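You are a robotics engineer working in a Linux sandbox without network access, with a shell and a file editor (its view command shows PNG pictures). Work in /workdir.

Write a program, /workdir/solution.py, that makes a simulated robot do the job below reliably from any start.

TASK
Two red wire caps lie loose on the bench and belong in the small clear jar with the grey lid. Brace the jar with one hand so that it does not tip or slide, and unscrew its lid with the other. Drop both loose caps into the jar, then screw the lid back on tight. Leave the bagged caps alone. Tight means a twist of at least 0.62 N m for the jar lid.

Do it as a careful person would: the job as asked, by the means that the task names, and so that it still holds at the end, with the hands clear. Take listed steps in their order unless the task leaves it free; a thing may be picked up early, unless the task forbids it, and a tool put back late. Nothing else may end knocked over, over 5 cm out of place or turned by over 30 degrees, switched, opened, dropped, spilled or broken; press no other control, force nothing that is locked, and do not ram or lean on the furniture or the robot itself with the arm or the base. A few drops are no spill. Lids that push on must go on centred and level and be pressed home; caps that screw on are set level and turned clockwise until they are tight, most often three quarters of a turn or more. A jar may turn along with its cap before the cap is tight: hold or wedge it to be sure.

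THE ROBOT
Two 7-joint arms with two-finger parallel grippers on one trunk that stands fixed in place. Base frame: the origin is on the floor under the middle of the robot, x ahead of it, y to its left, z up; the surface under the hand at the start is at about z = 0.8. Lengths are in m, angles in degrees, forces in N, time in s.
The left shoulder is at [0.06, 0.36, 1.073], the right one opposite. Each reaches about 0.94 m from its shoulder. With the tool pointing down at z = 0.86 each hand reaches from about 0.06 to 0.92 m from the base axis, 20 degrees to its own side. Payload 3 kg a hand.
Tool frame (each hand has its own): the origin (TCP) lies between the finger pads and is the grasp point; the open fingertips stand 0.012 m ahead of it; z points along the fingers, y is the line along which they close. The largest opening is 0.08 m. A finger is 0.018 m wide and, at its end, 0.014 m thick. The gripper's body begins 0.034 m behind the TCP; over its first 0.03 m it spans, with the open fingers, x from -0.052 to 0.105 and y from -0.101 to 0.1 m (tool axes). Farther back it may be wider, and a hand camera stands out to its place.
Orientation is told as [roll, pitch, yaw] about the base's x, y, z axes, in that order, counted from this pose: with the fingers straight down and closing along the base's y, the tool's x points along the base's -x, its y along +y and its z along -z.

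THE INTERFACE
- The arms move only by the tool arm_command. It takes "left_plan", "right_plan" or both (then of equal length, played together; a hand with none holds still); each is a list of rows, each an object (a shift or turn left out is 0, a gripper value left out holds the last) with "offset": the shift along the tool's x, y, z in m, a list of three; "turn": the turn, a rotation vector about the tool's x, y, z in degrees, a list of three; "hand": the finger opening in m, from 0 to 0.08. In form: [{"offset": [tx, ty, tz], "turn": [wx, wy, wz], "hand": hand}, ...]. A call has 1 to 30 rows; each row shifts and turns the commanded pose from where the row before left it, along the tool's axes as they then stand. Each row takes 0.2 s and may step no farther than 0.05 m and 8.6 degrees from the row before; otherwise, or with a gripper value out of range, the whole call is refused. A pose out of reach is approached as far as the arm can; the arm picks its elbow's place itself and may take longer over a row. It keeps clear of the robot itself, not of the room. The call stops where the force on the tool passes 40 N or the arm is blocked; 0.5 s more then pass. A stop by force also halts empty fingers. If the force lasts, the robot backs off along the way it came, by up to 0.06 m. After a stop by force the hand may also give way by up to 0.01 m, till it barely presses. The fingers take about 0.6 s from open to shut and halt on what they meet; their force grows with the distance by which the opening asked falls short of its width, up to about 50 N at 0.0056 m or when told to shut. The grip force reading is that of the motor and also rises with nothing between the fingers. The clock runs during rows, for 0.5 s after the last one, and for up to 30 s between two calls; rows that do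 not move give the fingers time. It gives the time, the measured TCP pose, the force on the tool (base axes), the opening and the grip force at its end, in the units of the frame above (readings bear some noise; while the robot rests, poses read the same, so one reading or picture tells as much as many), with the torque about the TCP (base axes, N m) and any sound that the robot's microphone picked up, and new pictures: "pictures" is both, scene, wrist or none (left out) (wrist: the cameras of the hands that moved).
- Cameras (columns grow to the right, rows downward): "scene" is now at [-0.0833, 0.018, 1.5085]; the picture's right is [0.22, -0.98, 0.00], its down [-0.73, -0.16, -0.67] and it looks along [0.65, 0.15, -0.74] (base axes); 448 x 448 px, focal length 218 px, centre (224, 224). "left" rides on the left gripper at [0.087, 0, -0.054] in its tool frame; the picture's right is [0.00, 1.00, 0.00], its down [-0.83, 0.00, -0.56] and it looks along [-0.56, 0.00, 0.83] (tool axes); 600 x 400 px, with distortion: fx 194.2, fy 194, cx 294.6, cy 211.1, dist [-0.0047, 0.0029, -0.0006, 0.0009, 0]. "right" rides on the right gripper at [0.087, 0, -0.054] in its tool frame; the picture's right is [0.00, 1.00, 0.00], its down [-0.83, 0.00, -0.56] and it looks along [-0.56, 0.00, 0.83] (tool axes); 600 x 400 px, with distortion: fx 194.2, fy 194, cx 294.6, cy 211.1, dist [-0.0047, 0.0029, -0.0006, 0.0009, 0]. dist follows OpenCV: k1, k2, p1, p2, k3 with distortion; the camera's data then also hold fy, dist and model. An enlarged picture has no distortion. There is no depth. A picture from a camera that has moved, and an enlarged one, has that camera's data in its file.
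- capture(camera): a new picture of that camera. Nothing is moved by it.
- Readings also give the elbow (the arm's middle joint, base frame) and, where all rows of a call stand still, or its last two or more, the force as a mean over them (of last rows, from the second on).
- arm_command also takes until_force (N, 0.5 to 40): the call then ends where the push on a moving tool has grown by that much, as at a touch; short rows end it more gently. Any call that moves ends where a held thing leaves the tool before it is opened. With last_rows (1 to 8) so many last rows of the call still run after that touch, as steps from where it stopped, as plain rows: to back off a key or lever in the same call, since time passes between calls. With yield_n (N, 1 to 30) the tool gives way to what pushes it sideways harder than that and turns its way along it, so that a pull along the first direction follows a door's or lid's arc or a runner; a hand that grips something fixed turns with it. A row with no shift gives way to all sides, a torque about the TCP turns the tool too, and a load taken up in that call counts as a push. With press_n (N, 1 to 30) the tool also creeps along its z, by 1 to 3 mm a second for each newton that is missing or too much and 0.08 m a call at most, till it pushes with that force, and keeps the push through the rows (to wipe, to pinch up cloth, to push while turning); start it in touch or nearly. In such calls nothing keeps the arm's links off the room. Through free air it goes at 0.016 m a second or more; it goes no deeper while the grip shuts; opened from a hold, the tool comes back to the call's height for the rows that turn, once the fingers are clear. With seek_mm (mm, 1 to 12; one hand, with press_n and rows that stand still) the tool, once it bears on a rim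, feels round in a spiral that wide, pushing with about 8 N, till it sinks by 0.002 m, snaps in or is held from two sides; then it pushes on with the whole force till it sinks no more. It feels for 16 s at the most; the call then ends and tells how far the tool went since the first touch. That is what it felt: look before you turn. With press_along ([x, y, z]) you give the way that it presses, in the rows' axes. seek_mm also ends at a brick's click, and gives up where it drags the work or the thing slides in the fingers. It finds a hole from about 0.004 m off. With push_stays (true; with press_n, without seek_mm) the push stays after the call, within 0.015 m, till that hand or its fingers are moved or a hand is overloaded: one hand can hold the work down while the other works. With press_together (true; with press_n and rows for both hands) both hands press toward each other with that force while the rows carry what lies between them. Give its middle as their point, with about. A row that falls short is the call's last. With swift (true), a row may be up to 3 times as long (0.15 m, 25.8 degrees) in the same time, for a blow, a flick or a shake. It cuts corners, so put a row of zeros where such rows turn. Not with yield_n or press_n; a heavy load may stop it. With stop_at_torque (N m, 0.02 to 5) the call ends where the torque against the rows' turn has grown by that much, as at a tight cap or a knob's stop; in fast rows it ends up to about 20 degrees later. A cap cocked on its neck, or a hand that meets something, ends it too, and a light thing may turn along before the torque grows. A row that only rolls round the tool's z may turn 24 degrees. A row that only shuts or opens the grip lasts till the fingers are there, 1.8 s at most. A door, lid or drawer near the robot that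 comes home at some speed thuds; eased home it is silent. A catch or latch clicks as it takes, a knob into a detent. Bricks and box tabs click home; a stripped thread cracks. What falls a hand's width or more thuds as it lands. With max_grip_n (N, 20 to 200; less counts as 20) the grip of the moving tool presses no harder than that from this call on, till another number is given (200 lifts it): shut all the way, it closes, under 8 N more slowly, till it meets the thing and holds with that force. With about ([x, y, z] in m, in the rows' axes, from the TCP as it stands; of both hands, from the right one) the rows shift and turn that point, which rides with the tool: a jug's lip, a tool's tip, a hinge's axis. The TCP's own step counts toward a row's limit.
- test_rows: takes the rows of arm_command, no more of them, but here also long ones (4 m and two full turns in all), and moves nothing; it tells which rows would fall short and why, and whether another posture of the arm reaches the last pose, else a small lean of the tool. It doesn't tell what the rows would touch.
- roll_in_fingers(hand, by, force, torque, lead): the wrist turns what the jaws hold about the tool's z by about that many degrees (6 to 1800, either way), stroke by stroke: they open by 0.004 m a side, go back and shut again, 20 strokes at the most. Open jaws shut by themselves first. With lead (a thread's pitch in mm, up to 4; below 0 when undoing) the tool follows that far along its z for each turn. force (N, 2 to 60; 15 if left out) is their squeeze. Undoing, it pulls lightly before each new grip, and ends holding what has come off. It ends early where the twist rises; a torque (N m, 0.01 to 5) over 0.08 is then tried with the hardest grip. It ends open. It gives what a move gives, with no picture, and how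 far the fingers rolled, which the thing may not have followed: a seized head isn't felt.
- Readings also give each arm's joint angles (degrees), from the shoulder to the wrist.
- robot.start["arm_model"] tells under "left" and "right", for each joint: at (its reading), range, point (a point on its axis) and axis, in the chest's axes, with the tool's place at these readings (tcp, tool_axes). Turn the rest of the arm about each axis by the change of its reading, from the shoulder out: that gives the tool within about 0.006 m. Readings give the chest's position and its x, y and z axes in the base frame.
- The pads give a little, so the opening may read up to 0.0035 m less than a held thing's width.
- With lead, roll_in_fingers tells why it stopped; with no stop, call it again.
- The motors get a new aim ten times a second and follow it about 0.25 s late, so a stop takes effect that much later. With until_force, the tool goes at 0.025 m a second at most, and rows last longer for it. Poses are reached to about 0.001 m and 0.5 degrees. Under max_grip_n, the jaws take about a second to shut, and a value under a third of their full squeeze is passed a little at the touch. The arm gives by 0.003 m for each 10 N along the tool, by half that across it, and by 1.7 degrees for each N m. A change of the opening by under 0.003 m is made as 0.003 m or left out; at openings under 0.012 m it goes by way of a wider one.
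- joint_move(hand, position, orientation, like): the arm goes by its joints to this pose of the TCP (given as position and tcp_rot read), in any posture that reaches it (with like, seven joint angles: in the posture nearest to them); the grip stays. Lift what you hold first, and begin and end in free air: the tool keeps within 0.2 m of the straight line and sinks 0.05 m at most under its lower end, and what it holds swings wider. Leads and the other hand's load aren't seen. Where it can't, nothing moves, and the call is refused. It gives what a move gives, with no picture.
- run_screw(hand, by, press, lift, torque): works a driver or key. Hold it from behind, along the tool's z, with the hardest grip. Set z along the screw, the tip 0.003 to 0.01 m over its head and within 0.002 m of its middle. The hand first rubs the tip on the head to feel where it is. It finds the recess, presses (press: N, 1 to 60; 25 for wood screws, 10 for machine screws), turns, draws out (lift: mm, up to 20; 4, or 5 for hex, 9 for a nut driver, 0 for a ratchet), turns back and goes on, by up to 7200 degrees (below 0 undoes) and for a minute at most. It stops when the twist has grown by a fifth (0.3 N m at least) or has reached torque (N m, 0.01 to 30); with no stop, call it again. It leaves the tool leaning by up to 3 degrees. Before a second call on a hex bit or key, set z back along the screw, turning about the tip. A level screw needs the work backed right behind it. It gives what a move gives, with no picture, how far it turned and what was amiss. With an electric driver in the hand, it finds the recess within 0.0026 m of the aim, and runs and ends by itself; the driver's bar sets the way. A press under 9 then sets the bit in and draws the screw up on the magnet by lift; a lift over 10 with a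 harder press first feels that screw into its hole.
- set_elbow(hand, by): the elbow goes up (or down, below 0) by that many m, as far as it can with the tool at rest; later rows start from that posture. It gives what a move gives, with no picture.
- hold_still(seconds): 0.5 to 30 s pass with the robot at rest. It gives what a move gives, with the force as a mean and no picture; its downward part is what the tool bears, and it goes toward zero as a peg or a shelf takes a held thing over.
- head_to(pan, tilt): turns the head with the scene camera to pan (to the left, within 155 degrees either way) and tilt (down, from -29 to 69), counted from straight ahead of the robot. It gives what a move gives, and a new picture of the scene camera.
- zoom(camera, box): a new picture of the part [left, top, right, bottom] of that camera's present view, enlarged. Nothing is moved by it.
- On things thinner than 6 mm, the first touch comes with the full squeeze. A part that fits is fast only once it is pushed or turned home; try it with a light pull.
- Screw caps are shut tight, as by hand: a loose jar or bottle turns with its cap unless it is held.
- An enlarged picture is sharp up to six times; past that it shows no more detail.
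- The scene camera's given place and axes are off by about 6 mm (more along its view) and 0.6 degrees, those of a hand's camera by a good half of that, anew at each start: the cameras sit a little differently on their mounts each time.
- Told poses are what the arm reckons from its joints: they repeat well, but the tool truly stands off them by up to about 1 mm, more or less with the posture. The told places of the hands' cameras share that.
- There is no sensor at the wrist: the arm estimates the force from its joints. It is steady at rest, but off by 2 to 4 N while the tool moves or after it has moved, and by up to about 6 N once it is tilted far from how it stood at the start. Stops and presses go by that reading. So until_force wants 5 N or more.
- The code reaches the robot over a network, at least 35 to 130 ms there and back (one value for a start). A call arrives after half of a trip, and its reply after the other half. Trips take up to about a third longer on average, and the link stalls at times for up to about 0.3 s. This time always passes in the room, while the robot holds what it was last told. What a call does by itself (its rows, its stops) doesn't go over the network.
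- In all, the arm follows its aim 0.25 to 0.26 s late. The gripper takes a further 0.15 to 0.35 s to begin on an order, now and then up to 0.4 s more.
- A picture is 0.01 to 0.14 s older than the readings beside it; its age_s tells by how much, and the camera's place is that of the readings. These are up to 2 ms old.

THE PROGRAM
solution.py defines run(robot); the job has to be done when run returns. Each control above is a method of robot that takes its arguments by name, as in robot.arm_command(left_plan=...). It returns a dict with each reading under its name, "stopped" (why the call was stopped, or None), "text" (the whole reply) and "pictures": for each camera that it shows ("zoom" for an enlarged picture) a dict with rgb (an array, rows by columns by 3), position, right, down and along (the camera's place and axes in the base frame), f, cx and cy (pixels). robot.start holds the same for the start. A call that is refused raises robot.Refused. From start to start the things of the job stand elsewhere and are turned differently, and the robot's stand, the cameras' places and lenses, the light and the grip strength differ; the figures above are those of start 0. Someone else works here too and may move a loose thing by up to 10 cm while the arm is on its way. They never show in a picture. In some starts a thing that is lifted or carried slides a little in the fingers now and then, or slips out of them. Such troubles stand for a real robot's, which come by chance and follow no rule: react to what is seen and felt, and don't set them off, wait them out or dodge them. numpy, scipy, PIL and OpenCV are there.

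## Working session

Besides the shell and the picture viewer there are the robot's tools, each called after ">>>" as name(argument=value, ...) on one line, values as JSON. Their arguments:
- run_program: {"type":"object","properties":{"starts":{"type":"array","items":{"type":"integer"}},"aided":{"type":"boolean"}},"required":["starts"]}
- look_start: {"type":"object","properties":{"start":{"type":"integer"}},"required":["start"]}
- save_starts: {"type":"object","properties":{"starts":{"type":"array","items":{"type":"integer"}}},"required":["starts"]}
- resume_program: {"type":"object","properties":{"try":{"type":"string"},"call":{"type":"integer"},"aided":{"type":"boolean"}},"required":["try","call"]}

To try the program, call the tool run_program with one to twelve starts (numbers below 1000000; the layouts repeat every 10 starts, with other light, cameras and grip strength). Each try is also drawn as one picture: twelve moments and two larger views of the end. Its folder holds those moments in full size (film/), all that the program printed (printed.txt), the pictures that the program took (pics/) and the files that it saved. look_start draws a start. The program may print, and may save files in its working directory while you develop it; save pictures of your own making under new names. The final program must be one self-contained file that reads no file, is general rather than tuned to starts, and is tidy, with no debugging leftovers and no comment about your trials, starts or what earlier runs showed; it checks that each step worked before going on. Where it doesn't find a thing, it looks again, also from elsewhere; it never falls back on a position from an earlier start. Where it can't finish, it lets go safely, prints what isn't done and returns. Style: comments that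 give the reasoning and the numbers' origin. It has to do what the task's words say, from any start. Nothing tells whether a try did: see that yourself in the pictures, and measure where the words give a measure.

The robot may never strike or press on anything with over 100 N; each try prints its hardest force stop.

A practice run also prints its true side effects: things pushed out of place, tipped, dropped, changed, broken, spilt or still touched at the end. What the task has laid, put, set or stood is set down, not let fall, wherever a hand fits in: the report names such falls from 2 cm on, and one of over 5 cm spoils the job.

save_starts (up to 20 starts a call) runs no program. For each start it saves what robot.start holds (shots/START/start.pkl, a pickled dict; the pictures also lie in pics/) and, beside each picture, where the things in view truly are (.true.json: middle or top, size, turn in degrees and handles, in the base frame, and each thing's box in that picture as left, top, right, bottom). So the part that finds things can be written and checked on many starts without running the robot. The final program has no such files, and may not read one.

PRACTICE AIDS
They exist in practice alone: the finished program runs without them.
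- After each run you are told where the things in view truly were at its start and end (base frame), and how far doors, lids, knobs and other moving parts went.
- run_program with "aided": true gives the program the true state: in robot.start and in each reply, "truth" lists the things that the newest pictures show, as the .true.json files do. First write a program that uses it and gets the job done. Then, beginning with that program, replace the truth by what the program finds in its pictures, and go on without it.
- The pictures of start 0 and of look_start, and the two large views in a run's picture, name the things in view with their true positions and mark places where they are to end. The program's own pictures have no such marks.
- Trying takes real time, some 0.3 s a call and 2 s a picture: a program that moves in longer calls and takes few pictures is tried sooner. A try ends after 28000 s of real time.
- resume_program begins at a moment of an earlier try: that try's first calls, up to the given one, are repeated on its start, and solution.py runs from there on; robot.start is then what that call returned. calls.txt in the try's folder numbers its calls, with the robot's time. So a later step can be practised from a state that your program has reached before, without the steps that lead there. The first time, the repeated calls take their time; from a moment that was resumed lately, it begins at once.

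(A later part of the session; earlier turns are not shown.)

```bash
cd /workdir && wc -l src/*.py dev/hook.py && cat build.sh && cat src/a_head.py
```

```text
  280 src/a_head.py
  184 src/b2_find.py
  141 src/b_view.py
  155 src/c_plan.py
  578 src/d_job.py
   77 dev/hook.py
 1415 total
#!/bin/sh
cd /workdir; cat src/a_head.py src/b_view.py src/b2_find.py src/c_plan.py src/d_job.py "$@" > solution.py; python3 -c "import ast;ast.parse(open('/workdir/solution.py').read())"; wc -l solution.py
"""Put two loose wire caps into the clear jar and screw its lid back on.

One hand grips the jar from the side while the other unscrews the lid from
above, in short strokes, and lays it on the bench. The caps are then carried
into the jar one by one, the jar is braced again, and the lid is set on and
turned tight. Everything is found with the hand cameras, which first measure
their own mounting error against the grain of the bench.

Lengths are in m, angles in degrees. A pose is (position, rotation matrix) of
the TCP in the base frame. "Heading" is a direction in the bench's plane,
counted from the base's x towards its y.
"""
import warnings
from collections import namedtuple
from itertools import combinations, product

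import cv2
import numpy as np
from scipy.optimize import least_squares
from scipy.spatial.transform import Rotation

HANDS = ("left", "right")
SIDE = {"left": 1, "right": -1}
OTHER = {"left": "right", "right": "left"}
UP = np.array([0.0, 0.0, 1.0])

# The bench and the things on it, as measured; heights are over the floor.
BENCH = 0.800
WORK_X = (0.32, 1.02)        # from the front rail to the row of pumps
WORK_Y = (-0.48, 0.68)       # the bagged caps lie further to the right
CORDS_X = 0.88               # cords hang over the bench a few cm behind this
JAR_R = 0.036                # jar and lid are equally wide
LID_H = 0.0135
RIM = BENCH + 0.098          # the open jar's mouth
LID_TOP = BENCH + 0.1015     # the lid's top when it is screwed home
RING_Z = BENCH + 0.084       # the grey ring that stays on the open jar's neck
CAP_R, CAP_H = 0.0055, 0.022
LOOSE_CAPS = 2

PITCH = 0.0033 / 360         # the lid's rise for each degree
THREAD = 270                 # degrees from tight to free
# The twist to screw it to, in N m: the 0.62 asked for, plus twice the 0.15 to
# 0.2 by which an arm misjudges it, and still under the 1.2 that it comes with.
TIGHT = 1.0

# What shows of lid and ring in a picture, as circles: each a radius and a height.
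LID = ((0.0357, 0.0),)       # the edge of its top
RING = ((0.0329, 0.0006), (0.0354, -0.0015))

# How the hands hold the jar. The bracing hand lies almost level, camera up,
# 9 mm over the bench with its lowest part. Its camera then stands beside the
# lid, so the lid hand leans away from it and keeps within 38 degrees of
# facing it, which leaves over 10 mm between the two hands.
BRACE_Z = BENCH + 0.058
BRACE_TILT = 3.0
BRACE_SHORT = 0.006          # TCP short of the axis: the palm is 0.034 behind it
LID_LEAN = 25.0
LID_GRIP = 0.003             # TCP over the lid's top: the tips end above its skirt
SWING = 38.0
OPEN = 0.08
CAP_OPENING = 0.04           # takes a cap whichever way it lies

MARGIN = 0.006               # kept from obstacles, whose places are known to about 4 mm
MOUTH_Z = RIM + 0.07         # from here a hand's camera sees the whole ring past a held cap
HOVER_Z = LID_TOP + LID_GRIP + 0.024     # a held lid clears the rim by 14 mm
TRAVEL_Z = BENCH + 0.23      # clear of the jar even if a joint move sinks 0.05
TOUCH = 6                    # N; just over the arm's own error of 2 to 4 N
BUMP = 12                    # N; ends a move that should have touched nothing

# The round things: the shape to look for and its height, the TCP's height to
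# grip it from above, and how high it is carried. The jar is barely lifted, so
# that it stays upright if it slips; the lid is carried over the caps.
Round = namedtuple("Round", "name shape z grip lift")
LYING_LID = Round("lid", LID, BENCH + LID_H, BENCH + LID_H + LID_GRIP, 0.035)
SHUT_JAR = Round("jar", LID, LID_TOP, LID_TOP - 0.002, 0.008)
OPEN_JAR = Round("jar", RING, RING_Z, RIM - 0.002, 0.008)

# Where the left hand looks over the bench from: x, y, z, yaw and lean; the
# right hand mirrors it. The first, where it rests, shows nearly all of it. The
# others show the front, the back, the side, and what lies behind the jar.
LOOKOUTS = ((0.48, 0.33, BENCH + 0.30, -15, 15), (0.46, 0.18, TRAVEL_Z, -20, -20), (0.68, 0.12, TRAVEL_Z, 0, 15),
            (0.60, 0.38, TRAVEL_Z, 50, 10), (0.72, 0.26, TRAVEL_Z, -110, 0))


class Trouble(Exception):
    """A step failed in a way that trying again will not mend."""


    """Things are not as planned: free the hands, look, and plan anew."""


# ---------------------------------------------------------------- geometry

def heading(angle):
    return np.array([np.cos(np.radians(angle)), np.sin(np.radians(angle)), 0.0])


def bearing(start, end):
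    return float(np.degrees(np.arctan2(end[1] - start[1], end[0] - start[0])))


def at_height(place, z):
    return np.array([place[0], place[1], z], float)


def apart(a, b):
    """Distance in the bench's plane."""
    return float(np.hypot(a[0] - b[0], a[1] - b[1]))


def askew(one, other):
    """The angle between two lines with these headings, 0 to 90."""
    return abs((one - other + 90) % 180 - 90)


def spin(axis, angle):
    """Rotation by angle about a unit axis (Rodrigues' formula)."""
    x, y, z = axis
    cross = np.array([[0, -z, y], [z, 0, -x], [-y, x, 0]])
    angle = np.radians(angle)
    return np.eye(3) + np.sin(angle) * cross + (1 - np.cos(angle)) * cross @ cross


def turn_vector(rotation):
    return Rotation.from_matrix(rotation).as_rotvec()


FINGERS_DOWN = np.diag([-1.0, 1.0, -1.0])


def from_above(yaw, lean=0.0):
    """Fingers down and leaning towards the heading yaw, the camera behind them."""
    return spin(UP, yaw) @ spin((0, 1, 0), -lean) @ FINGERS_DOWN


def from_side(yaw):
    """Fingers almost level along the heading yaw, the camera on top."""
    return from_above(yaw + 180, BRACE_TILT - 90)


def lookout(hand, x, y, z, yaw, lean):
    return np.array([x, SIDE[hand] * y, z]), from_above(SIDE[hand] * yaw, lean)


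def between(start, end, share):
    """The pose part of the way along the straight line between two poses."""
    turn = Rotation.from_rotvec(share * turn_vector(start[1].T @ end[1]))
    return start[0] + share * (end[0] - start[0]), start[1] @ turn.as_matrix()


def steps_between(start, end, shift, turn):
    angle = np.degrees(np.linalg.norm(turn_vector(start[1].T @ end[1])))
    return int(np.ceil(max(np.linalg.norm(end[0] - start[0]) / shift, angle / turn, 1)))


def block(corners, y_from, y_to):
    """Points 8 mm apart in a prism over four (x, z) corners, given in two pairs."""
    a, b, c, d = np.array(corners, float)
    sizes = (max(np.linalg.norm(b - a), np.linalg.norm(d - c)), np.linalg.norm(c - a), abs(y_to - y_from))
    s, t, w = (g.ravel() for g in np.meshgrid(*(np.linspace(0, 1, int(n / 0.008) + 2) for n in sizes)))
    shell = (s % 1 == 0) | (t % 1 == 0) | (w % 1 == 0)
    s, t, w = s[shell, None], t[shell, None], w[shell]
    xz = (1 - t) * ((1 - s) * a + s * b) + t * ((1 - s) * c + s * d)
    return np.column_stack([xz[:, 0], y_from + w * (y_to - y_from), xz[:, 1]])


# The hand in its tool frame, measured in pictures of it: the tapered body, the
# box on its back, the camera, and the last link with its handle.
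HAND_SHELL = np.vstack([
    block([(-0.019, -0.035), (0.019, -0.035), (-0.030, -0.100), (0.030, -0.100)], -0.102, 0.102),
    block([(-0.052, -0.048), (-0.028, -0.048), (-0.052, -0.088), (-0.028, -0.088)], -0.018, 0.018),
    block([(0.091, -0.036), (0.105, -0.058), (0.069, -0.050), (0.083, -0.072)], -0.013, 0.013),
    block([(-0.046, -0.110), (0.046, -0.110), (-0.046, -0.250), (0.046, -0.250)], -0.035, 0.035),
    block([(-0.034, -0.110), (0.034, -0.110), (-0.034, -0.150), (0.034, -0.150)], -0.085, 0.085),
])

# Where the white stripe along an open finger ends, on the side that faces the camera.
STRIPE_END = np.array([0.009, 0.0518, 0.0096])

Post = namedtuple("Post", "place radius top")    # an obstacle, as an upright cylinder


def hand_points(pose, opening):
    fingers = [block([(-0.009, front), (0.009, front), (-0.009, back), (0.009, back)],
                     side * opening / 2, side * (opening / 2 + thick))
               for side in (1, -1) for front, back, thick in ((0.012, -0.008, 0.014), (-0.014, -0.035, 0.027))]
    return np.vstack([HAND_SHELL, *fingers]) @ pose[1].T + pose[0]


def room(points, posts):
    """The least distance from the points to any of the obstacles."""
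    gaps = [np.maximum(np.hypot(*(points[:, :2] - post.place[:2]).T) - post.radius,
                       points[:, 2] - post.top).min() for post in posts]
    return min(gaps, default=1.0)


# -------------------------------------------------------------- kinematics

class Arm:
    """One arm's kinematics, to tell beforehand which poses it can work in."""

    # Rough postures from which the solver starts: fingers down, and level.
    DOWN = (0, 0, 0, 115, 0, 60, 0)
    LEVEL = (5, 45, 28, 105, 120, 55, 15)

    def __init__(self, start, hand):
        model = start["arm_model"][hand]
        chest, axes = np.array(start["chest position"]), np.array(start["chest axes"]).T
        self.zero = np.array(model["at"])
        self.points = np.array(model["point"]) @ axes.T + chest
        self.axes = np.array(model["axis"]) @ axes.T
        self.axes /= np.linalg.norm(self.axes, axis=1, keepdims=True)
        self.tool = axes @ model["tcp"] + chest, axes @ np.array(model["tool_axes"]).T
        self.shoulder = self.points[0]
        self.low, self.high = np.array(model["range"]).T + [[8], [-8]]
        self.low[3] = 42        # the elbow is straight at 27, and weak near that

    def forward(self, joints):
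        """The tool's pose, and a point on each joint's axis with that axis."""
        turn, shift, points, axes = np.eye(3), np.zeros(3), [], []
        for point, axis, angle in zip(self.points, self.axes, joints - self.zero):
            points.append(turn @ point + shift)
            axes.append(turn @ axis)
            turn = turn @ spin(axis, angle)
            shift = points[-1] - turn @ point
        return (turn @ self.tool[0] + shift, turn @ self.tool[1]), np.array(points), np.array(axes)

    def solve(self, pose, joints, settle=0):
        """Joint angles for a pose, near the given ones, or None.

        For the first `settle` rounds the spare freedom is used to draw the
        joints away from their limits.
        """
        joints = np.array(joints, float)
        middle, half = (self.low + self.high) / 2, (self.high - self.low) / 2
        for count in range(settle + 25):
            (position, rotation), points, axes = self.forward(joints)
            error = np.r_[pose[0] - position, 0.3 * turn_vector(pose[1] @ rotation.T)]
            if count >= settle and np.linalg.norm(error) < 5e-4:
                return joints
            jacobian = np.vstack([np.cross(axes, position - points).T, 0.3 * axes.T])
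            inverse = jacobian.T @ np.linalg.inv(jacobian @ jacobian.T + 2e-4 * np.eye(6))
            step = inverse @ error
            if count < settle:
                step -= (np.eye(7) - inverse @ jacobian) @ (0.1 * ((joints - middle) / half) ** 5)
            step *= min(1.0, 0.3 / max(np.abs(step).max(), 1e-9))
            joints = np.clip(joints + np.degrees(step), self.low, self.high)
        return None

    def posture(self, pose):
        """A comfortable posture for a pose, whatever the arm does now, or None."""
        if pose[1][2, 2] > -0.3:
            return self.solve(pose, self.LEVEL, settle=20)
        side = np.sign(self.shoulder[1])
        outward = bearing(self.shoulder, pose[0])
        roll = side * (bearing((0, 0), -pose[1][:, 0]) - outward)
        roll = (roll - self.low[6] + 24) % 360 + self.low[6] - 24
        return self.solve(pose, self.DOWN + np.array([-side * outward, 0, 0, 0, 0, 0, roll]), settle=12)

    def follow(self, joints, poses):
        """The postures at poses that are reached in turn along straight lines, or None."""
        postures = []
        for pose in poses:
            if joints is None:
                return None
            start = self.forward(joints)[0]
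            count = steps_between(start, pose, 0.08, 25)
            for index in range(count):
                joints = self.solve(between(start, pose, (index + 1) / count), joints)
                if joints is None:
                    return None
            postures.append(joints)
        return postures

    def spine(self, joints):
        """Points along the middle of the upper arm, forearm and wrist."""
        (position, rotation), points, _ = self.forward(joints)
        knots = [points[1], points[3], points[4], position - 0.207 * rotation[:, 2], position - 0.15 * rotation[:, 2]]
        return np.vstack([np.linspace(a, b, 8) for a, b in zip(knots, knots[1:])])
```

```bash
cd /workdir && cat src/b_view.py src/b2_find.py
```

```text
# ------------------------------------------------------------------ seeing

class View:
    """A hand camera's picture, with the camera's place.

    That place is reckoned from the hand's pose and the camera's mount on it: a
    shift and a rotation vector in the tool's axes.
    """

    def __init__(self, picture, pose, mount):
        self.rgb = np.asarray(picture["rgb"], np.float32)
        self.pose = pose
        # The told centre counts from the picture's corner, OpenCV's from the first pixel's middle.
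        self.lens = np.array([[picture["f"], 0, picture["cx"] - 0.5],
                              [0, picture.get("fy", picture["f"]), picture["cy"] - 0.5], [0, 0, 1]], float)
        self.dist = np.array(picture.get("dist", np.zeros(5)), float)
        self.mount(mount)

    def mount(self, mount):
        self.position = self.pose[0] + self.pose[1] @ mount[:3]
        self.axes = self.pose[1] @ Rotation.from_rotvec(mount[3:]).as_matrix()

    def pixels(self, points):
        """Where points appear; those behind the camera fall far outside."""
        local = (np.asarray(points) - self.position) @ self.axes
        x, y = (np.clip(local[..., k] / np.maximum(local[..., 2], 1e-6), -2.5, 2.5) for k in (0, 1))
        k1, k2, p1, p2, k3 = self.dist
        rr = x * x + y * y
        scale = 1 + rr * (k1 + rr * (k2 + rr * k3))
        u = x * scale + 2 * p1 * x * y + p2 * (rr + 2 * x * x)
        v = y * scale + 2 * p2 * x * y + p1 * (rr + 2 * y * y)
        return np.stack([u * self.lens[0, 0] + self.lens[0, 2], v * self.lens[1, 1] + self.lens[1, 2]], -1)

    def points(self, pixels, z):
        """The points at height z that appear at these pixels."""
        flat = cv2.undistortPoints(np.array(pixels, float).reshape(-1, 1, 2), self.lens, self.dist)[:, 0]
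        rays = np.column_stack([flat, np.ones(len(flat))]) @ self.axes.T
        return self.position + rays * ((z - self.position[2]) / np.minimum(rays[:, 2], -1e-3))[:, None]

    def sample(self, image, points):
        """An image of this view, read at a two-dimensional array of points."""
        return cv2.remap(image, self.pixels(points).astype(np.float32), None, cv2.INTER_LINEAR,
                         borderMode=cv2.BORDER_CONSTANT)


def told_mount(picture, pose):
    axes = np.column_stack([picture["right"], picture["down"], picture["along"]])
    return np.r_[(picture["position"] - pose[0]) @ pose[1], turn_vector(pose[1].T @ axes)]


def grid(centre, z, reach, cell):
    """Level points round a centre; rows run along x and columns along y."""
    span = np.arange(-round(reach / cell), round(reach / cell) + 1) * cell
    x, y = np.meshgrid(centre[0] + span, centre[1] + span, indexing="ij")
    return np.stack([x, y, np.full_like(x, z)], -1)


def peak(scores):
    """The highest score and its (row, column), refined by parabolas; None at the border."""
    row, column = np.unravel_index(scores.argmax(), scores.shape)
    if not (0 < row < scores.shape[0] - 1 and 0 < column < scores.shape[1] - 1):
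        return None
    sides = scores[row - 1:row + 2, column], scores[row, column - 1:column + 2]
    return scores[row, column], np.array([row, column]) + [(a - c) / (2 * (a - 2 * b + c) - 1e-12) for a, b, c in sides]


def grain_matches(views):
    """Spots of the bench's grain seen twice: (view, view, pixels in one, pixels in the other)."""
    cell, half, search = 0.001, 20, 14       # the told places differ by up to about 12 mm
    points = grid(views[0].pose[0], BENCH, 0.22, cell)
    grains, clear = [], []
    for view in views:
        flat = np.log(view.sample(view.rgb.mean(axis=2), points) + 10)
        grains.append(cv2.GaussianBlur(flat, (0, 0), 1.0) - cv2.GaussianBlur(flat, (0, 0), 6.0))
        usable = np.zeros(view.rgb.shape[:2], np.uint8)
        usable[3:int(view.lens[1, 2] + 0.2 * view.lens[1, 1]), 3:-3] = 1     # above the fingers
        clear.append(cv2.erode(view.sample(usable, points), np.ones((2 * half + search,) * 2, np.uint8)))
    matches, span = [], range(half + search, len(points) - half - search, half)
    for one, other in combinations(range(len(views)), 2):
        spots = []
        for row, column in product(span, span):
            if clear[one][row, column] and clear[other][row, column]:
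                patch, around = (grains[index][row - size:row + size + 1, column - size:column + size + 1]
                                 for index, size in ((one, half), (other, half + search)))
                best = peak(cv2.matchTemplate(around, patch, cv2.TM_CCOEFF_NORMED))
                if best is not None and best[0] > 0.6:
                    spots.append([points[row, column], points[row, column] + np.r_[best[1] - search, 0] * cell])
        if spots:
            spots = np.array(spots)
            matches.append((views[one], views[other], views[one].pixels(spots[:, 0]), views[other].pixels(spots[:, 1])))
    return matches


def stripe_ends(views):
    """The ends of the open fingers' white stripes: their true places and their pixels in the first view."""
    cell, inside, reach, pose = 0.0003, 8, 55, views[0].pose
    # The darkest of the pictures keeps the fingers and loses what glares behind them.
    darkest = np.log(np.min([view.rgb.min(axis=2) for view in views], axis=0) + 10)
    pattern = np.zeros((41, 41), np.float32)
    pattern[:21, 20 - inside:21 + inside] = 1       # 5 mm wide, and ending in the pattern's middle
    pattern = cv2.GaussianBlur(pattern, (0, 0), 2)
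    z, y = np.mgrid[-reach:reach + 1, -reach:reach + 1] * cell
    ends = []
    for side in (1, -1):
        end = STRIPE_END * (1, side, 1)
        near = (end + np.stack([0 * y, y, z], -1)) @ pose[1].T + pose[0]
        best = peak(cv2.matchTemplate(views[0].sample(darkest, near), pattern, cv2.TM_CCOEFF_NORMED))
        if best is not None and best[0] > 0.7:
            seen = end + np.r_[0, best[1][::-1] + 20 - reach] * cell
            ends.append((pose[1] @ end + pose[0], views[0].pixels(pose[1] @ seen + pose[0])))
    return ends


def fit_mount(views, told):
    """A camera's true mount, from views of the bench from several sides; None if unsure.

    The bench's grain tells how the camera is turned, the fingertips where it sits.
    """
    spread = np.r_[[0.005] * 3, [np.radians(0.4)] * 3]     # about how far off the told mount is
    mount = told

    def gaps(mount):
        for view in views:
            view.mount(mount)
        return np.vstack([one.points(here, BENCH) - other.points(there, BENCH) for one, other, here, there in matches])

    def misfit(mount):
        # Cauchy's loss for the grain, since things stand on the bench. The
        # fingertips weigh more: all grain in a view shares the arm's error.
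        grain = gaps(mount)[:, :2].ravel() / 0.0005
        tips = [(views[0].pixels(place) - pixel) / 0.05 for place, pixel in ends]
        return np.r_[np.sign(grain) * np.sqrt(np.log1p(grain ** 2)), np.ravel(tips), (mount - told) / spread]

    for _ in range(2):      # the second round matches pictures that already nearly agree
        matches, ends = grain_matches(views), stripe_ends(views)
        if not matches or len(ends) < 2:
            return None
        mount = least_squares(misfit, mount, x_scale=spread).x
    return mount if np.sum(np.linalg.norm(gaps(mount), axis=1) < 0.0015) > 60 else None


class Fit(namedtuple("Fit", "score middle tilt")):
    """Where an outline was found; the tilt is the x and y of a rotation vector."""

    @property
    def slant(self):
        return np.degrees(np.linalg.norm(self.tilt))


SURE = 0.5      # a true outline scores 0.55 to 0.95, even between the fingers; chance stays under 0.48


def outline(view, shape, middle, tilt=(0.0, 0.0)):
    """The pixels of a shape's circles and their normals, for one place or an array of places."""
    angles = np.radians(np.arange(0, 360, 5))
    circles = np.array([np.column_stack([radius * np.cos(angles), radius * np.sin(angles), height + 0 * angles])
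                        for radius, height in shape]) @ Rotation.from_rotvec([*tilt, 0]).as_matrix().T
    pixels = view.pixels(np.asarray(middle)[..., None, None, :] + circles)
    along = np.roll(pixels, 1, axis=-2) - np.roll(pixels, -1, axis=-2)
    normals = along[..., ::-1] * (1, -1) / (np.linalg.norm(along, axis=-1, keepdims=True) + 1e-9)
    flat = pixels.shape[:-3] + (-1, 2)
    return pixels.reshape(flat), normals.reshape(flat)


class Edges:
    """The colour edges in a view, for fitting circles to them."""

    def __init__(self, view, blur=1.0):
        self.view = view
        dy, dx = np.gradient(cv2.GaussianBlur(np.log(view.rgb + 20), (0, 0), blur), axis=(0, 1))
        self.products = np.dstack([(a * b).sum(axis=2) for a, b in ((dx, dx), (dx, dy), (dy, dy))])
        self.floor = 8 * np.percentile(self.products[..., 0] + self.products[..., 2], 20)    # above the noise

    def slopes(self, pixels, normals):
        """The squared slopes of the colours across an outline and along it."""
        rows = pixels.reshape(-1, pixels.shape[-2], 2).astype(np.float32)
        xx, xy, yy = cv2.remap(self.products, rows, None, cv2.INTER_LINEAR).reshape(-1, 3).T.reshape(3, *pixels.shape[:-1])
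        across = xx * normals[..., 0] ** 2 + 2 * xy * normals[..., 0] * normals[..., 1] + yy * normals[..., 1] ** 2
        return across, xx + yy - across

    def score(self, shape, middle, tilt=(0.0, 0.0)):
        """1 for a clean edge all round, 0 for none."""
        across, along = self.slopes(*outline(self.view, shape, middle, tilt))
        return ((across - along) / (across + along + self.floor)).mean(axis=-1)

    def search(self, shape, places, tilt=(0.0, 0.0)):
        """The place with the best score."""
        places = places.reshape(-1, 3)
        parts = np.array_split(places, len(places) // 2000 + 1)
        return places[np.concatenate([self.score(shape, part, tilt) for part in parts]).argmax()]

    def plain(self, fit):
        """Whether a lid's outline is filled by a plain top.

        Under 8 % of a lid shows edges, and over 28 % of the jar's open mouth.
        """
        inside = [(radius, 0) for radius in (0.008, 0.014, 0.020, 0.025, 0.029)]
        across, along = self.slopes(*outline(self.view, inside, fit.middle, fit.tilt))
        return np.mean(across + along > 3 * self.floor) < 0.18

    def refine(self, shape, middle, tilt=(0.0, 0.0), free=2):
        """Draw an outline onto the sharpest edges near it; `free` counts from x, y, z and the two tilts."""
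        state, steps = np.r_[middle, tilt], np.arange(-2.5, 2.6, 0.25)

        def misfit(values):
            moved = np.r_[values, state[free:]]
            return ((outline(self.view, shape, moved[:3], moved[3:])[0] - edges) * normals).sum(axis=1)

        for _ in range(free + 1):
            pixels, normals = outline(self.view, shape, state[:3], state[3:])
            strength = self.slopes(pixels + steps[:, None, None] * normals, normals)[0]
            weight = np.maximum(strength - 0.6 * strength.max(axis=0), 0) + 1e-12
            edges = pixels + (steps @ weight / weight.sum(axis=0))[:, None] * normals
            state[:free] = least_squares(misfit, state[:free], x_scale=[1e-3, 1e-3, 1e-3, 0.03, 0.03][:free],
                                         loss="cauchy", f_scale=0.4).x
        return Fit(float(self.score(shape, state[:3], state[3:])), state[:3], state[3:])


def find_round(view, thing, guess):
    """The place of a Round thing within 2 cm of a guess, to under 1 mm from 0.2 m or nearer; or None."""
    edges, middle = Edges(view), at_height(guess, thing.z)
    cell = 1.5 * np.linalg.norm(middle - view.position) / view.lens[0, 0]       # one and a half pixels
    fit = edges.refine(thing.shape, edges.search(thing.shape, grid(middle, thing.z, 0.02, cell)))
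    return at_height(fit.middle, 0) if fit.score > SURE else None


def find_lid(views, jar):
    """The lid's place anywhere on the bench, to about 3 mm, or None."""
    places = grid((np.mean(WORK_X), np.mean(WORK_Y)), LYING_LID.z, np.ptp(WORK_Y) / 2, 0.003)
    places = places[in_work(places) & (np.linalg.norm((places - jar)[..., :2], axis=-1) > 1.8 * JAR_R)]
    best = max((edges.refine(LID, edges.search(LID, places)) for edges in map(Edges, views)), key=lambda fit: fit.score)
    # On the dark bench the lid scores over 0.85, and a roll of tape up to 0.63.
    return at_height(best.middle, 0) if best.score > 0.7 else None


def find_lid_close(view, guess, pivot):
    """The Fit of a lid near the camera, or None.

    It is sought where it should be, then tipped about the line between the
    fingers (the pivot), then as far off as it can lie on the jar.
    """
    sharp, soft = Edges(view), Edges(view, 2.0)
    fits = [Fit(0, None, None)]
    for reach, cell, tips in ((0.003, 0.001, (0,)), (0.012, 0.0015, range(-15, 16, 3)), (JAR_R, 0.002, (0,))):
        places = np.array([grid(guess, guess[2] + lift, reach, cell) for lift in np.arange(-0.006, 0.0121, cell)])
        for tip in tips:
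            tilt = np.radians(tip) * pivot[:2]
            rough = soft.refine(LID, soft.search(LID, places, tilt), tilt, free=5)
            fit = sharp.refine(LID, rough.middle, rough.tilt, free=5)
            if sharp.plain(fit):
                fits.append(fit)
        best = max(fits, key=lambda fit: fit.score)
        if best.score > SURE + 0.05:
            break
    return best if best.score > SURE - 0.1 else None    # with a plain top, a fainter edge will do


def in_work(places):
    x, y = places[..., 0], places[..., 1]
    return (WORK_X[0] < x) & (x < WORK_X[1]) & (WORK_Y[0] < y) & (y < WORK_Y[1])


def red_patches(view, z):
    """The red things on the bench, taken to be at height z: their pixels and the area that they show."""
    smooth = np.log(cv2.GaussianBlur(view.rgb, (0, 0), 0.7) + 8)
    red = smooth[..., 0] - smooth[..., 1]
    red -= np.median(red)       # takes out the camera's cast; caps then read 0.6 to 1, the bench under 0.3
    count, labels = cv2.connectedComponents((red > 0.38).astype(np.uint8))
    for label in range(1, count):
        pixels = np.argwhere(labels == label)[:, ::-1]
        place = view.points(pixels.mean(axis=0), z)[0]
        if in_work(place) and red[labels == label].max() > 0.5:
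            depth = (place - view.position) @ view.axes[:, 2]
            yield pixels, len(pixels) * depth ** 3 / view.lens[0, 0] ** 2 / np.linalg.norm(place - view.position)


def find_jar(views):
    """The jar's place to about 5 mm, or None. The heap of caps in it shows 25 to 33 square cm."""
    z = BENCH + 0.017
    heaps = [(area, view.points(pixels.mean(axis=0), z)[0]) for view in views for pixels, area in red_patches(view, z)]
    area, place = max(heaps, key=lambda heap: heap[0], default=(0, None))
    return at_height(place, 0) if area > 0.0018 else None


Cap = namedtuple("Cap", "place axis")    # axis: a lying cap's heading; None if it stands, or seems to


def find_caps(views, jar):
    """The loose caps, each as the nearest camera sees it.

    A cap shows 1.3 to 3 square cm and the red snips of sleeve under 0.8.
    """
    found, z = [], BENCH + CAP_H / 2
    for view in views:
        for pixels, area in red_patches(view, z):
            sight = [view.points(pixels.mean(axis=0), height)[0] for height in np.linspace(BENCH, RIM, 8)]
            if not 1.0e-4 < area < 6e-4 or min(apart(point, jar) for point in sight) < JAR_R:
                continue
            # Laid onto the bench, a standing cap's picture points away from the camera.
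            points = view.points(pixels, z)[:, :2]
            place = at_height(points.mean(axis=0), 0)
            sizes, ways = np.linalg.eigh(np.cov(points.T))
            axis = bearing((0, 0), ways[:, 1])
            cap = Cap(place, None)
            if sizes[1] > 2 * sizes[0] and askew(axis, bearing(view.position, place)) > 20:
                cap = Cap(at_height(view.points(pixels, BENCH + CAP_R).mean(axis=0), 0), axis)
            found.append((np.linalg.norm(view.position - at_height(place, z)), cap))
    caps = []
    for _, cap in sorted(found, key=lambda item: item[0]):
        if all(apart(cap.place, other.place) > 0.015 for other in caps):
            caps.append(cap)
    return caps


def bare(views, spot):
    """Whether some view shows nothing but bench within 5 cm of a spot."""
    points = grid(spot, BENCH, 0.05, 0.0025)
    for view in views:
        colours = np.log(view.sample(view.rgb, points) + 10)
        # The grain stays within a factor of about 1.4, glare included; rails and things do not.
        if np.mean(np.abs(colours - np.median(colours, axis=(0, 1))).max(axis=2) > 0.4) < 0.01 and colours.min() > 2.5:
            return True
    return False
```

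```bash
cd /workdir && cat src/c_plan.py
```

```text
# ---------------------------------------------------------------- planning

class Hold(namedtuple("Hold", "brace yaw near far")):
    """A way for both hands to work at the jar.

    The hand `brace` points along the heading yaw. The other one swings from
    `near` degrees towards its own shoulder to `far` degrees the other way.
    """

    @property
    def turner(self):
        return OTHER[self.brace]

    @property
    def swing(self):
        """The lid hand's yaw at the clockwise and at the anticlockwise end of a stroke."""
        side = SIDE[self.turner]
        return sorted(self.yaw + 180 + side * angle for angle in (self.near, -self.far))

    def brace_pose(self, jar, back=BRACE_SHORT, z=BRACE_Z):
        return at_height(jar, z) - back * heading(self.yaw), from_side(self.yaw)

    def lid_pose(self, jar, z, yaw=None):
        """The lid hand on the jar's axis; without a yaw, in the middle of its swing."""
        return at_height(jar, z), from_above(np.mean(self.swing) if yaw is None else yaw, LID_LEAN)

    def aside(self, jar, z):
        """The lid hand a lid's width from the jar, on the side away from the bracing hand."""
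        position, rotation = self.lid_pose(jar, z)
        return position - 0.085 * heading(np.mean(self.swing)), rotation

    def posts(self, jar):
        """The bracing hand as obstacles: its fingers round the jar, and its body and wrist."""
        return [Post(jar, JAR_R + 0.027, RIM), Post(jar - 0.13 * heading(self.yaw), 0.14, BENCH + 0.25)]


def plan_hold(arms, jar, posts, fars=(30.0, 15.0, 0.0)):
    """The best Hold for a jar at this place among these obstacles, or None."""
    for far in fars:        # long strokes first, short ones at the edge of reach
        found = []
        for brace in HANDS:
            # Pointing straight away from its shoulder, a level hand would need
            # half a turn of the forearm; 25 to 65 degrees inwards it needs less.
            for inwards in (25, 35, 45, 55, 65):
                hold = Hold(brace, bearing(arms[brace].shoulder, jar) - SIDE[brace] * inwards, SWING, far)
                ease = rate_hold(arms, hold, jar, posts)
                if ease is not None:
                    found.append((ease, hold))
        if found:
            return max(found)[1]
    return None


def rate_hold(arms, hold, jar, posts):
    """How far the joints stay from their limits in a Hold; None if it cannot be done."""
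    holder, turner = arms[hold.brace], arms[hold.turner]
    way_in = [hold.brace_pose(jar, back) for back in (0.09, 0.06, 0.03, BRACE_SHORT)]
    if room(np.vstack([hand_points(pose, OPEN) for pose in way_in]), posts) < MARGIN:
        return None
    bracing = holder.follow(holder.posture(hold.brace_pose(jar, 0.13, TRAVEL_Z)), way_in[::3])
    if bracing is None:
        return None
    strokes = [hold.lid_pose(jar, LID_TOP + LID_GRIP, yaw) for yaw in hold.swing]
    turning = turner.follow(turner.posture(hold.aside(jar, TRAVEL_Z)), [hold.lid_pose(jar, HOVER_Z), *strokes * 2])
    if turning is None:
        return None
    # The links are about 0.06 thick in radius: they must clear the bench, the cords and each other.
    spine = holder.spine(bracing[-1])
    others = np.vstack([turner.spine(joints) for joints in turning])
    if (holder.forward(bracing[-1])[1][4, 2] < BRACE_Z + 0.03 or others[:, 0].max() > CORDS_X - 0.04
            or np.linalg.norm(spine[:, None] - others[None], axis=2).min() < 0.16):
        return None
    return min(np.minimum(joints - arm.low, arm.high - joints).min()
               for arm, postures in ((holder, bracing), (turner, turning)) for joints in postures)


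# How to come down on a thing: the hand, its rotation, and the arm's posture at travelling height.
Reach = namedtuple("Reach", "hand rotation joints")


def fits(pose, opening, posts):
    """Whether a hand in this pose clears the obstacles, the bench and the cords."""
    points = hand_points(pose, opening)
    high = points[points[:, 2] > BENCH + 0.08]
    return (room(points, posts) > MARGIN and points[:len(HAND_SHELL), 2].min() > BENCH + MARGIN
            and high[:, 0].max() < max(CORDS_X + 0.02, pose[0][0] + 0.04))


def leaning(outward, leans, across=None):
    """Rotations from above, the upright ones that face outward from the shoulder first.

    With `across`, only those that close within 15 degrees of square to that heading.
    """
    yaws = outward + np.arange(-180, 180, 20) if across is None else across + np.array([0, 180, -15, 15, 165, 195])
    options = [(abs(lean) * 5 + abs((yaw - outward + 180) % 360 - 180), yaw, lean) for lean in leans for yaw in yaws]
    return [from_above(yaw, lean) for _, yaw, lean in sorted(options)]


def nearest_first(arms, place):
    return sorted(arms.items(), key=lambda item: apart(item[1].shoulder, place))


def cap_pose(place, rotation):
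    """The pose to grip a cap in: the lowest corner of the fingertips 2 mm over the bench."""
    return at_height(place, BENCH + 0.002 + np.abs(rotation[2]) @ (0.009, 0, 0.012)), rotation


def plan_cap(arms, cap, jar, posts):
    """The Reach for a cap and the rotation in which to let it go over the jar, or None."""
    for hand, arm in nearest_first(arms, cap.place):
        for drop in leaning(bearing(arm.shoulder, jar), (0, 15, 30))[:30]:
            mouth = [(at_height(jar, z), drop) for z in (MOUTH_Z, RIM)]
            if arm.follow(arm.posture(mouth[0]), mouth) is not None:
                break
        else:
            continue
        for rotation in leaning(bearing(arm.shoulder, cap.place), (0, 15, -30, -45), cap.axis):
            pose = cap_pose(cap.place, rotation)
            if fits(pose, CAP_OPENING, posts):
                joints = arm.posture((at_height(cap.place, TRAVEL_Z), rotation))
                if arm.follow(joints, [pose, (at_height(cap.place, MOUTH_Z), rotation), *mouth]) is not None:
                    return Reach(hand, rotation, joints), drop
    return None


def plan_lid(arms, hold, jar, place, posts):
    """The Reach in which the lid hand lays the lid at a place, or takes it up from there; or None."""
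    arm, start = arms[hold.turner], hold.aside(jar, HOVER_Z)
    joints = arm.posture(hold.aside(jar, TRAVEL_Z))
    for swing in (0, 30, 60, -30, 90, -60):
        rotation = from_above(np.mean(hold.swing) + SIDE[hold.turner] * swing, LID_LEAN)
        over, down, up = ((at_height(place, z), rotation) for z in (HOVER_Z, LYING_LID.grip, TRAVEL_Z))
        if all(fits(pose, OPEN, posts + hold.posts(jar)) for pose in (between(start, over, 0.5), down)):
            postures = arm.follow(joints, [start, over, down, up])
            if postures is not None:
                return Reach(hold.turner, rotation, postures[-1])
    return None


def plan_shift(arms, thing, start, end, posts):
    """The Reach for carrying a Round thing straight from start to end without turning it, or None."""
    way = np.linspace(at_height(start, thing.grip), at_height(end, thing.grip), 9)
    # Its underside keeps 15 mm from what it cannot pass over, or at least comes no nearer.
    taller = [post for post in posts if post.top > BENCH + thing.lift - MARGIN]
    if room(np.linspace(start, end, 30), taller) < min(JAR_R + 0.015, room(start[None], taller) - 0.001):
        return None
    for hand, arm in nearest_first(arms, (start + end) / 2):
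        for rotation in leaning(bearing(arm.shoulder, start), (0, -30, -45, -60)):
            if all(fits((position, rotation), OPEN, posts) for position in way):
                joints = arm.posture((at_height(start, TRAVEL_Z), rotation))
                if arm.follow(joints, [(at, rotation) for at in (way[0], way[-1], at_height(end, TRAVEL_Z))]):
                    return Reach(hand, rotation, joints)
    return None
```

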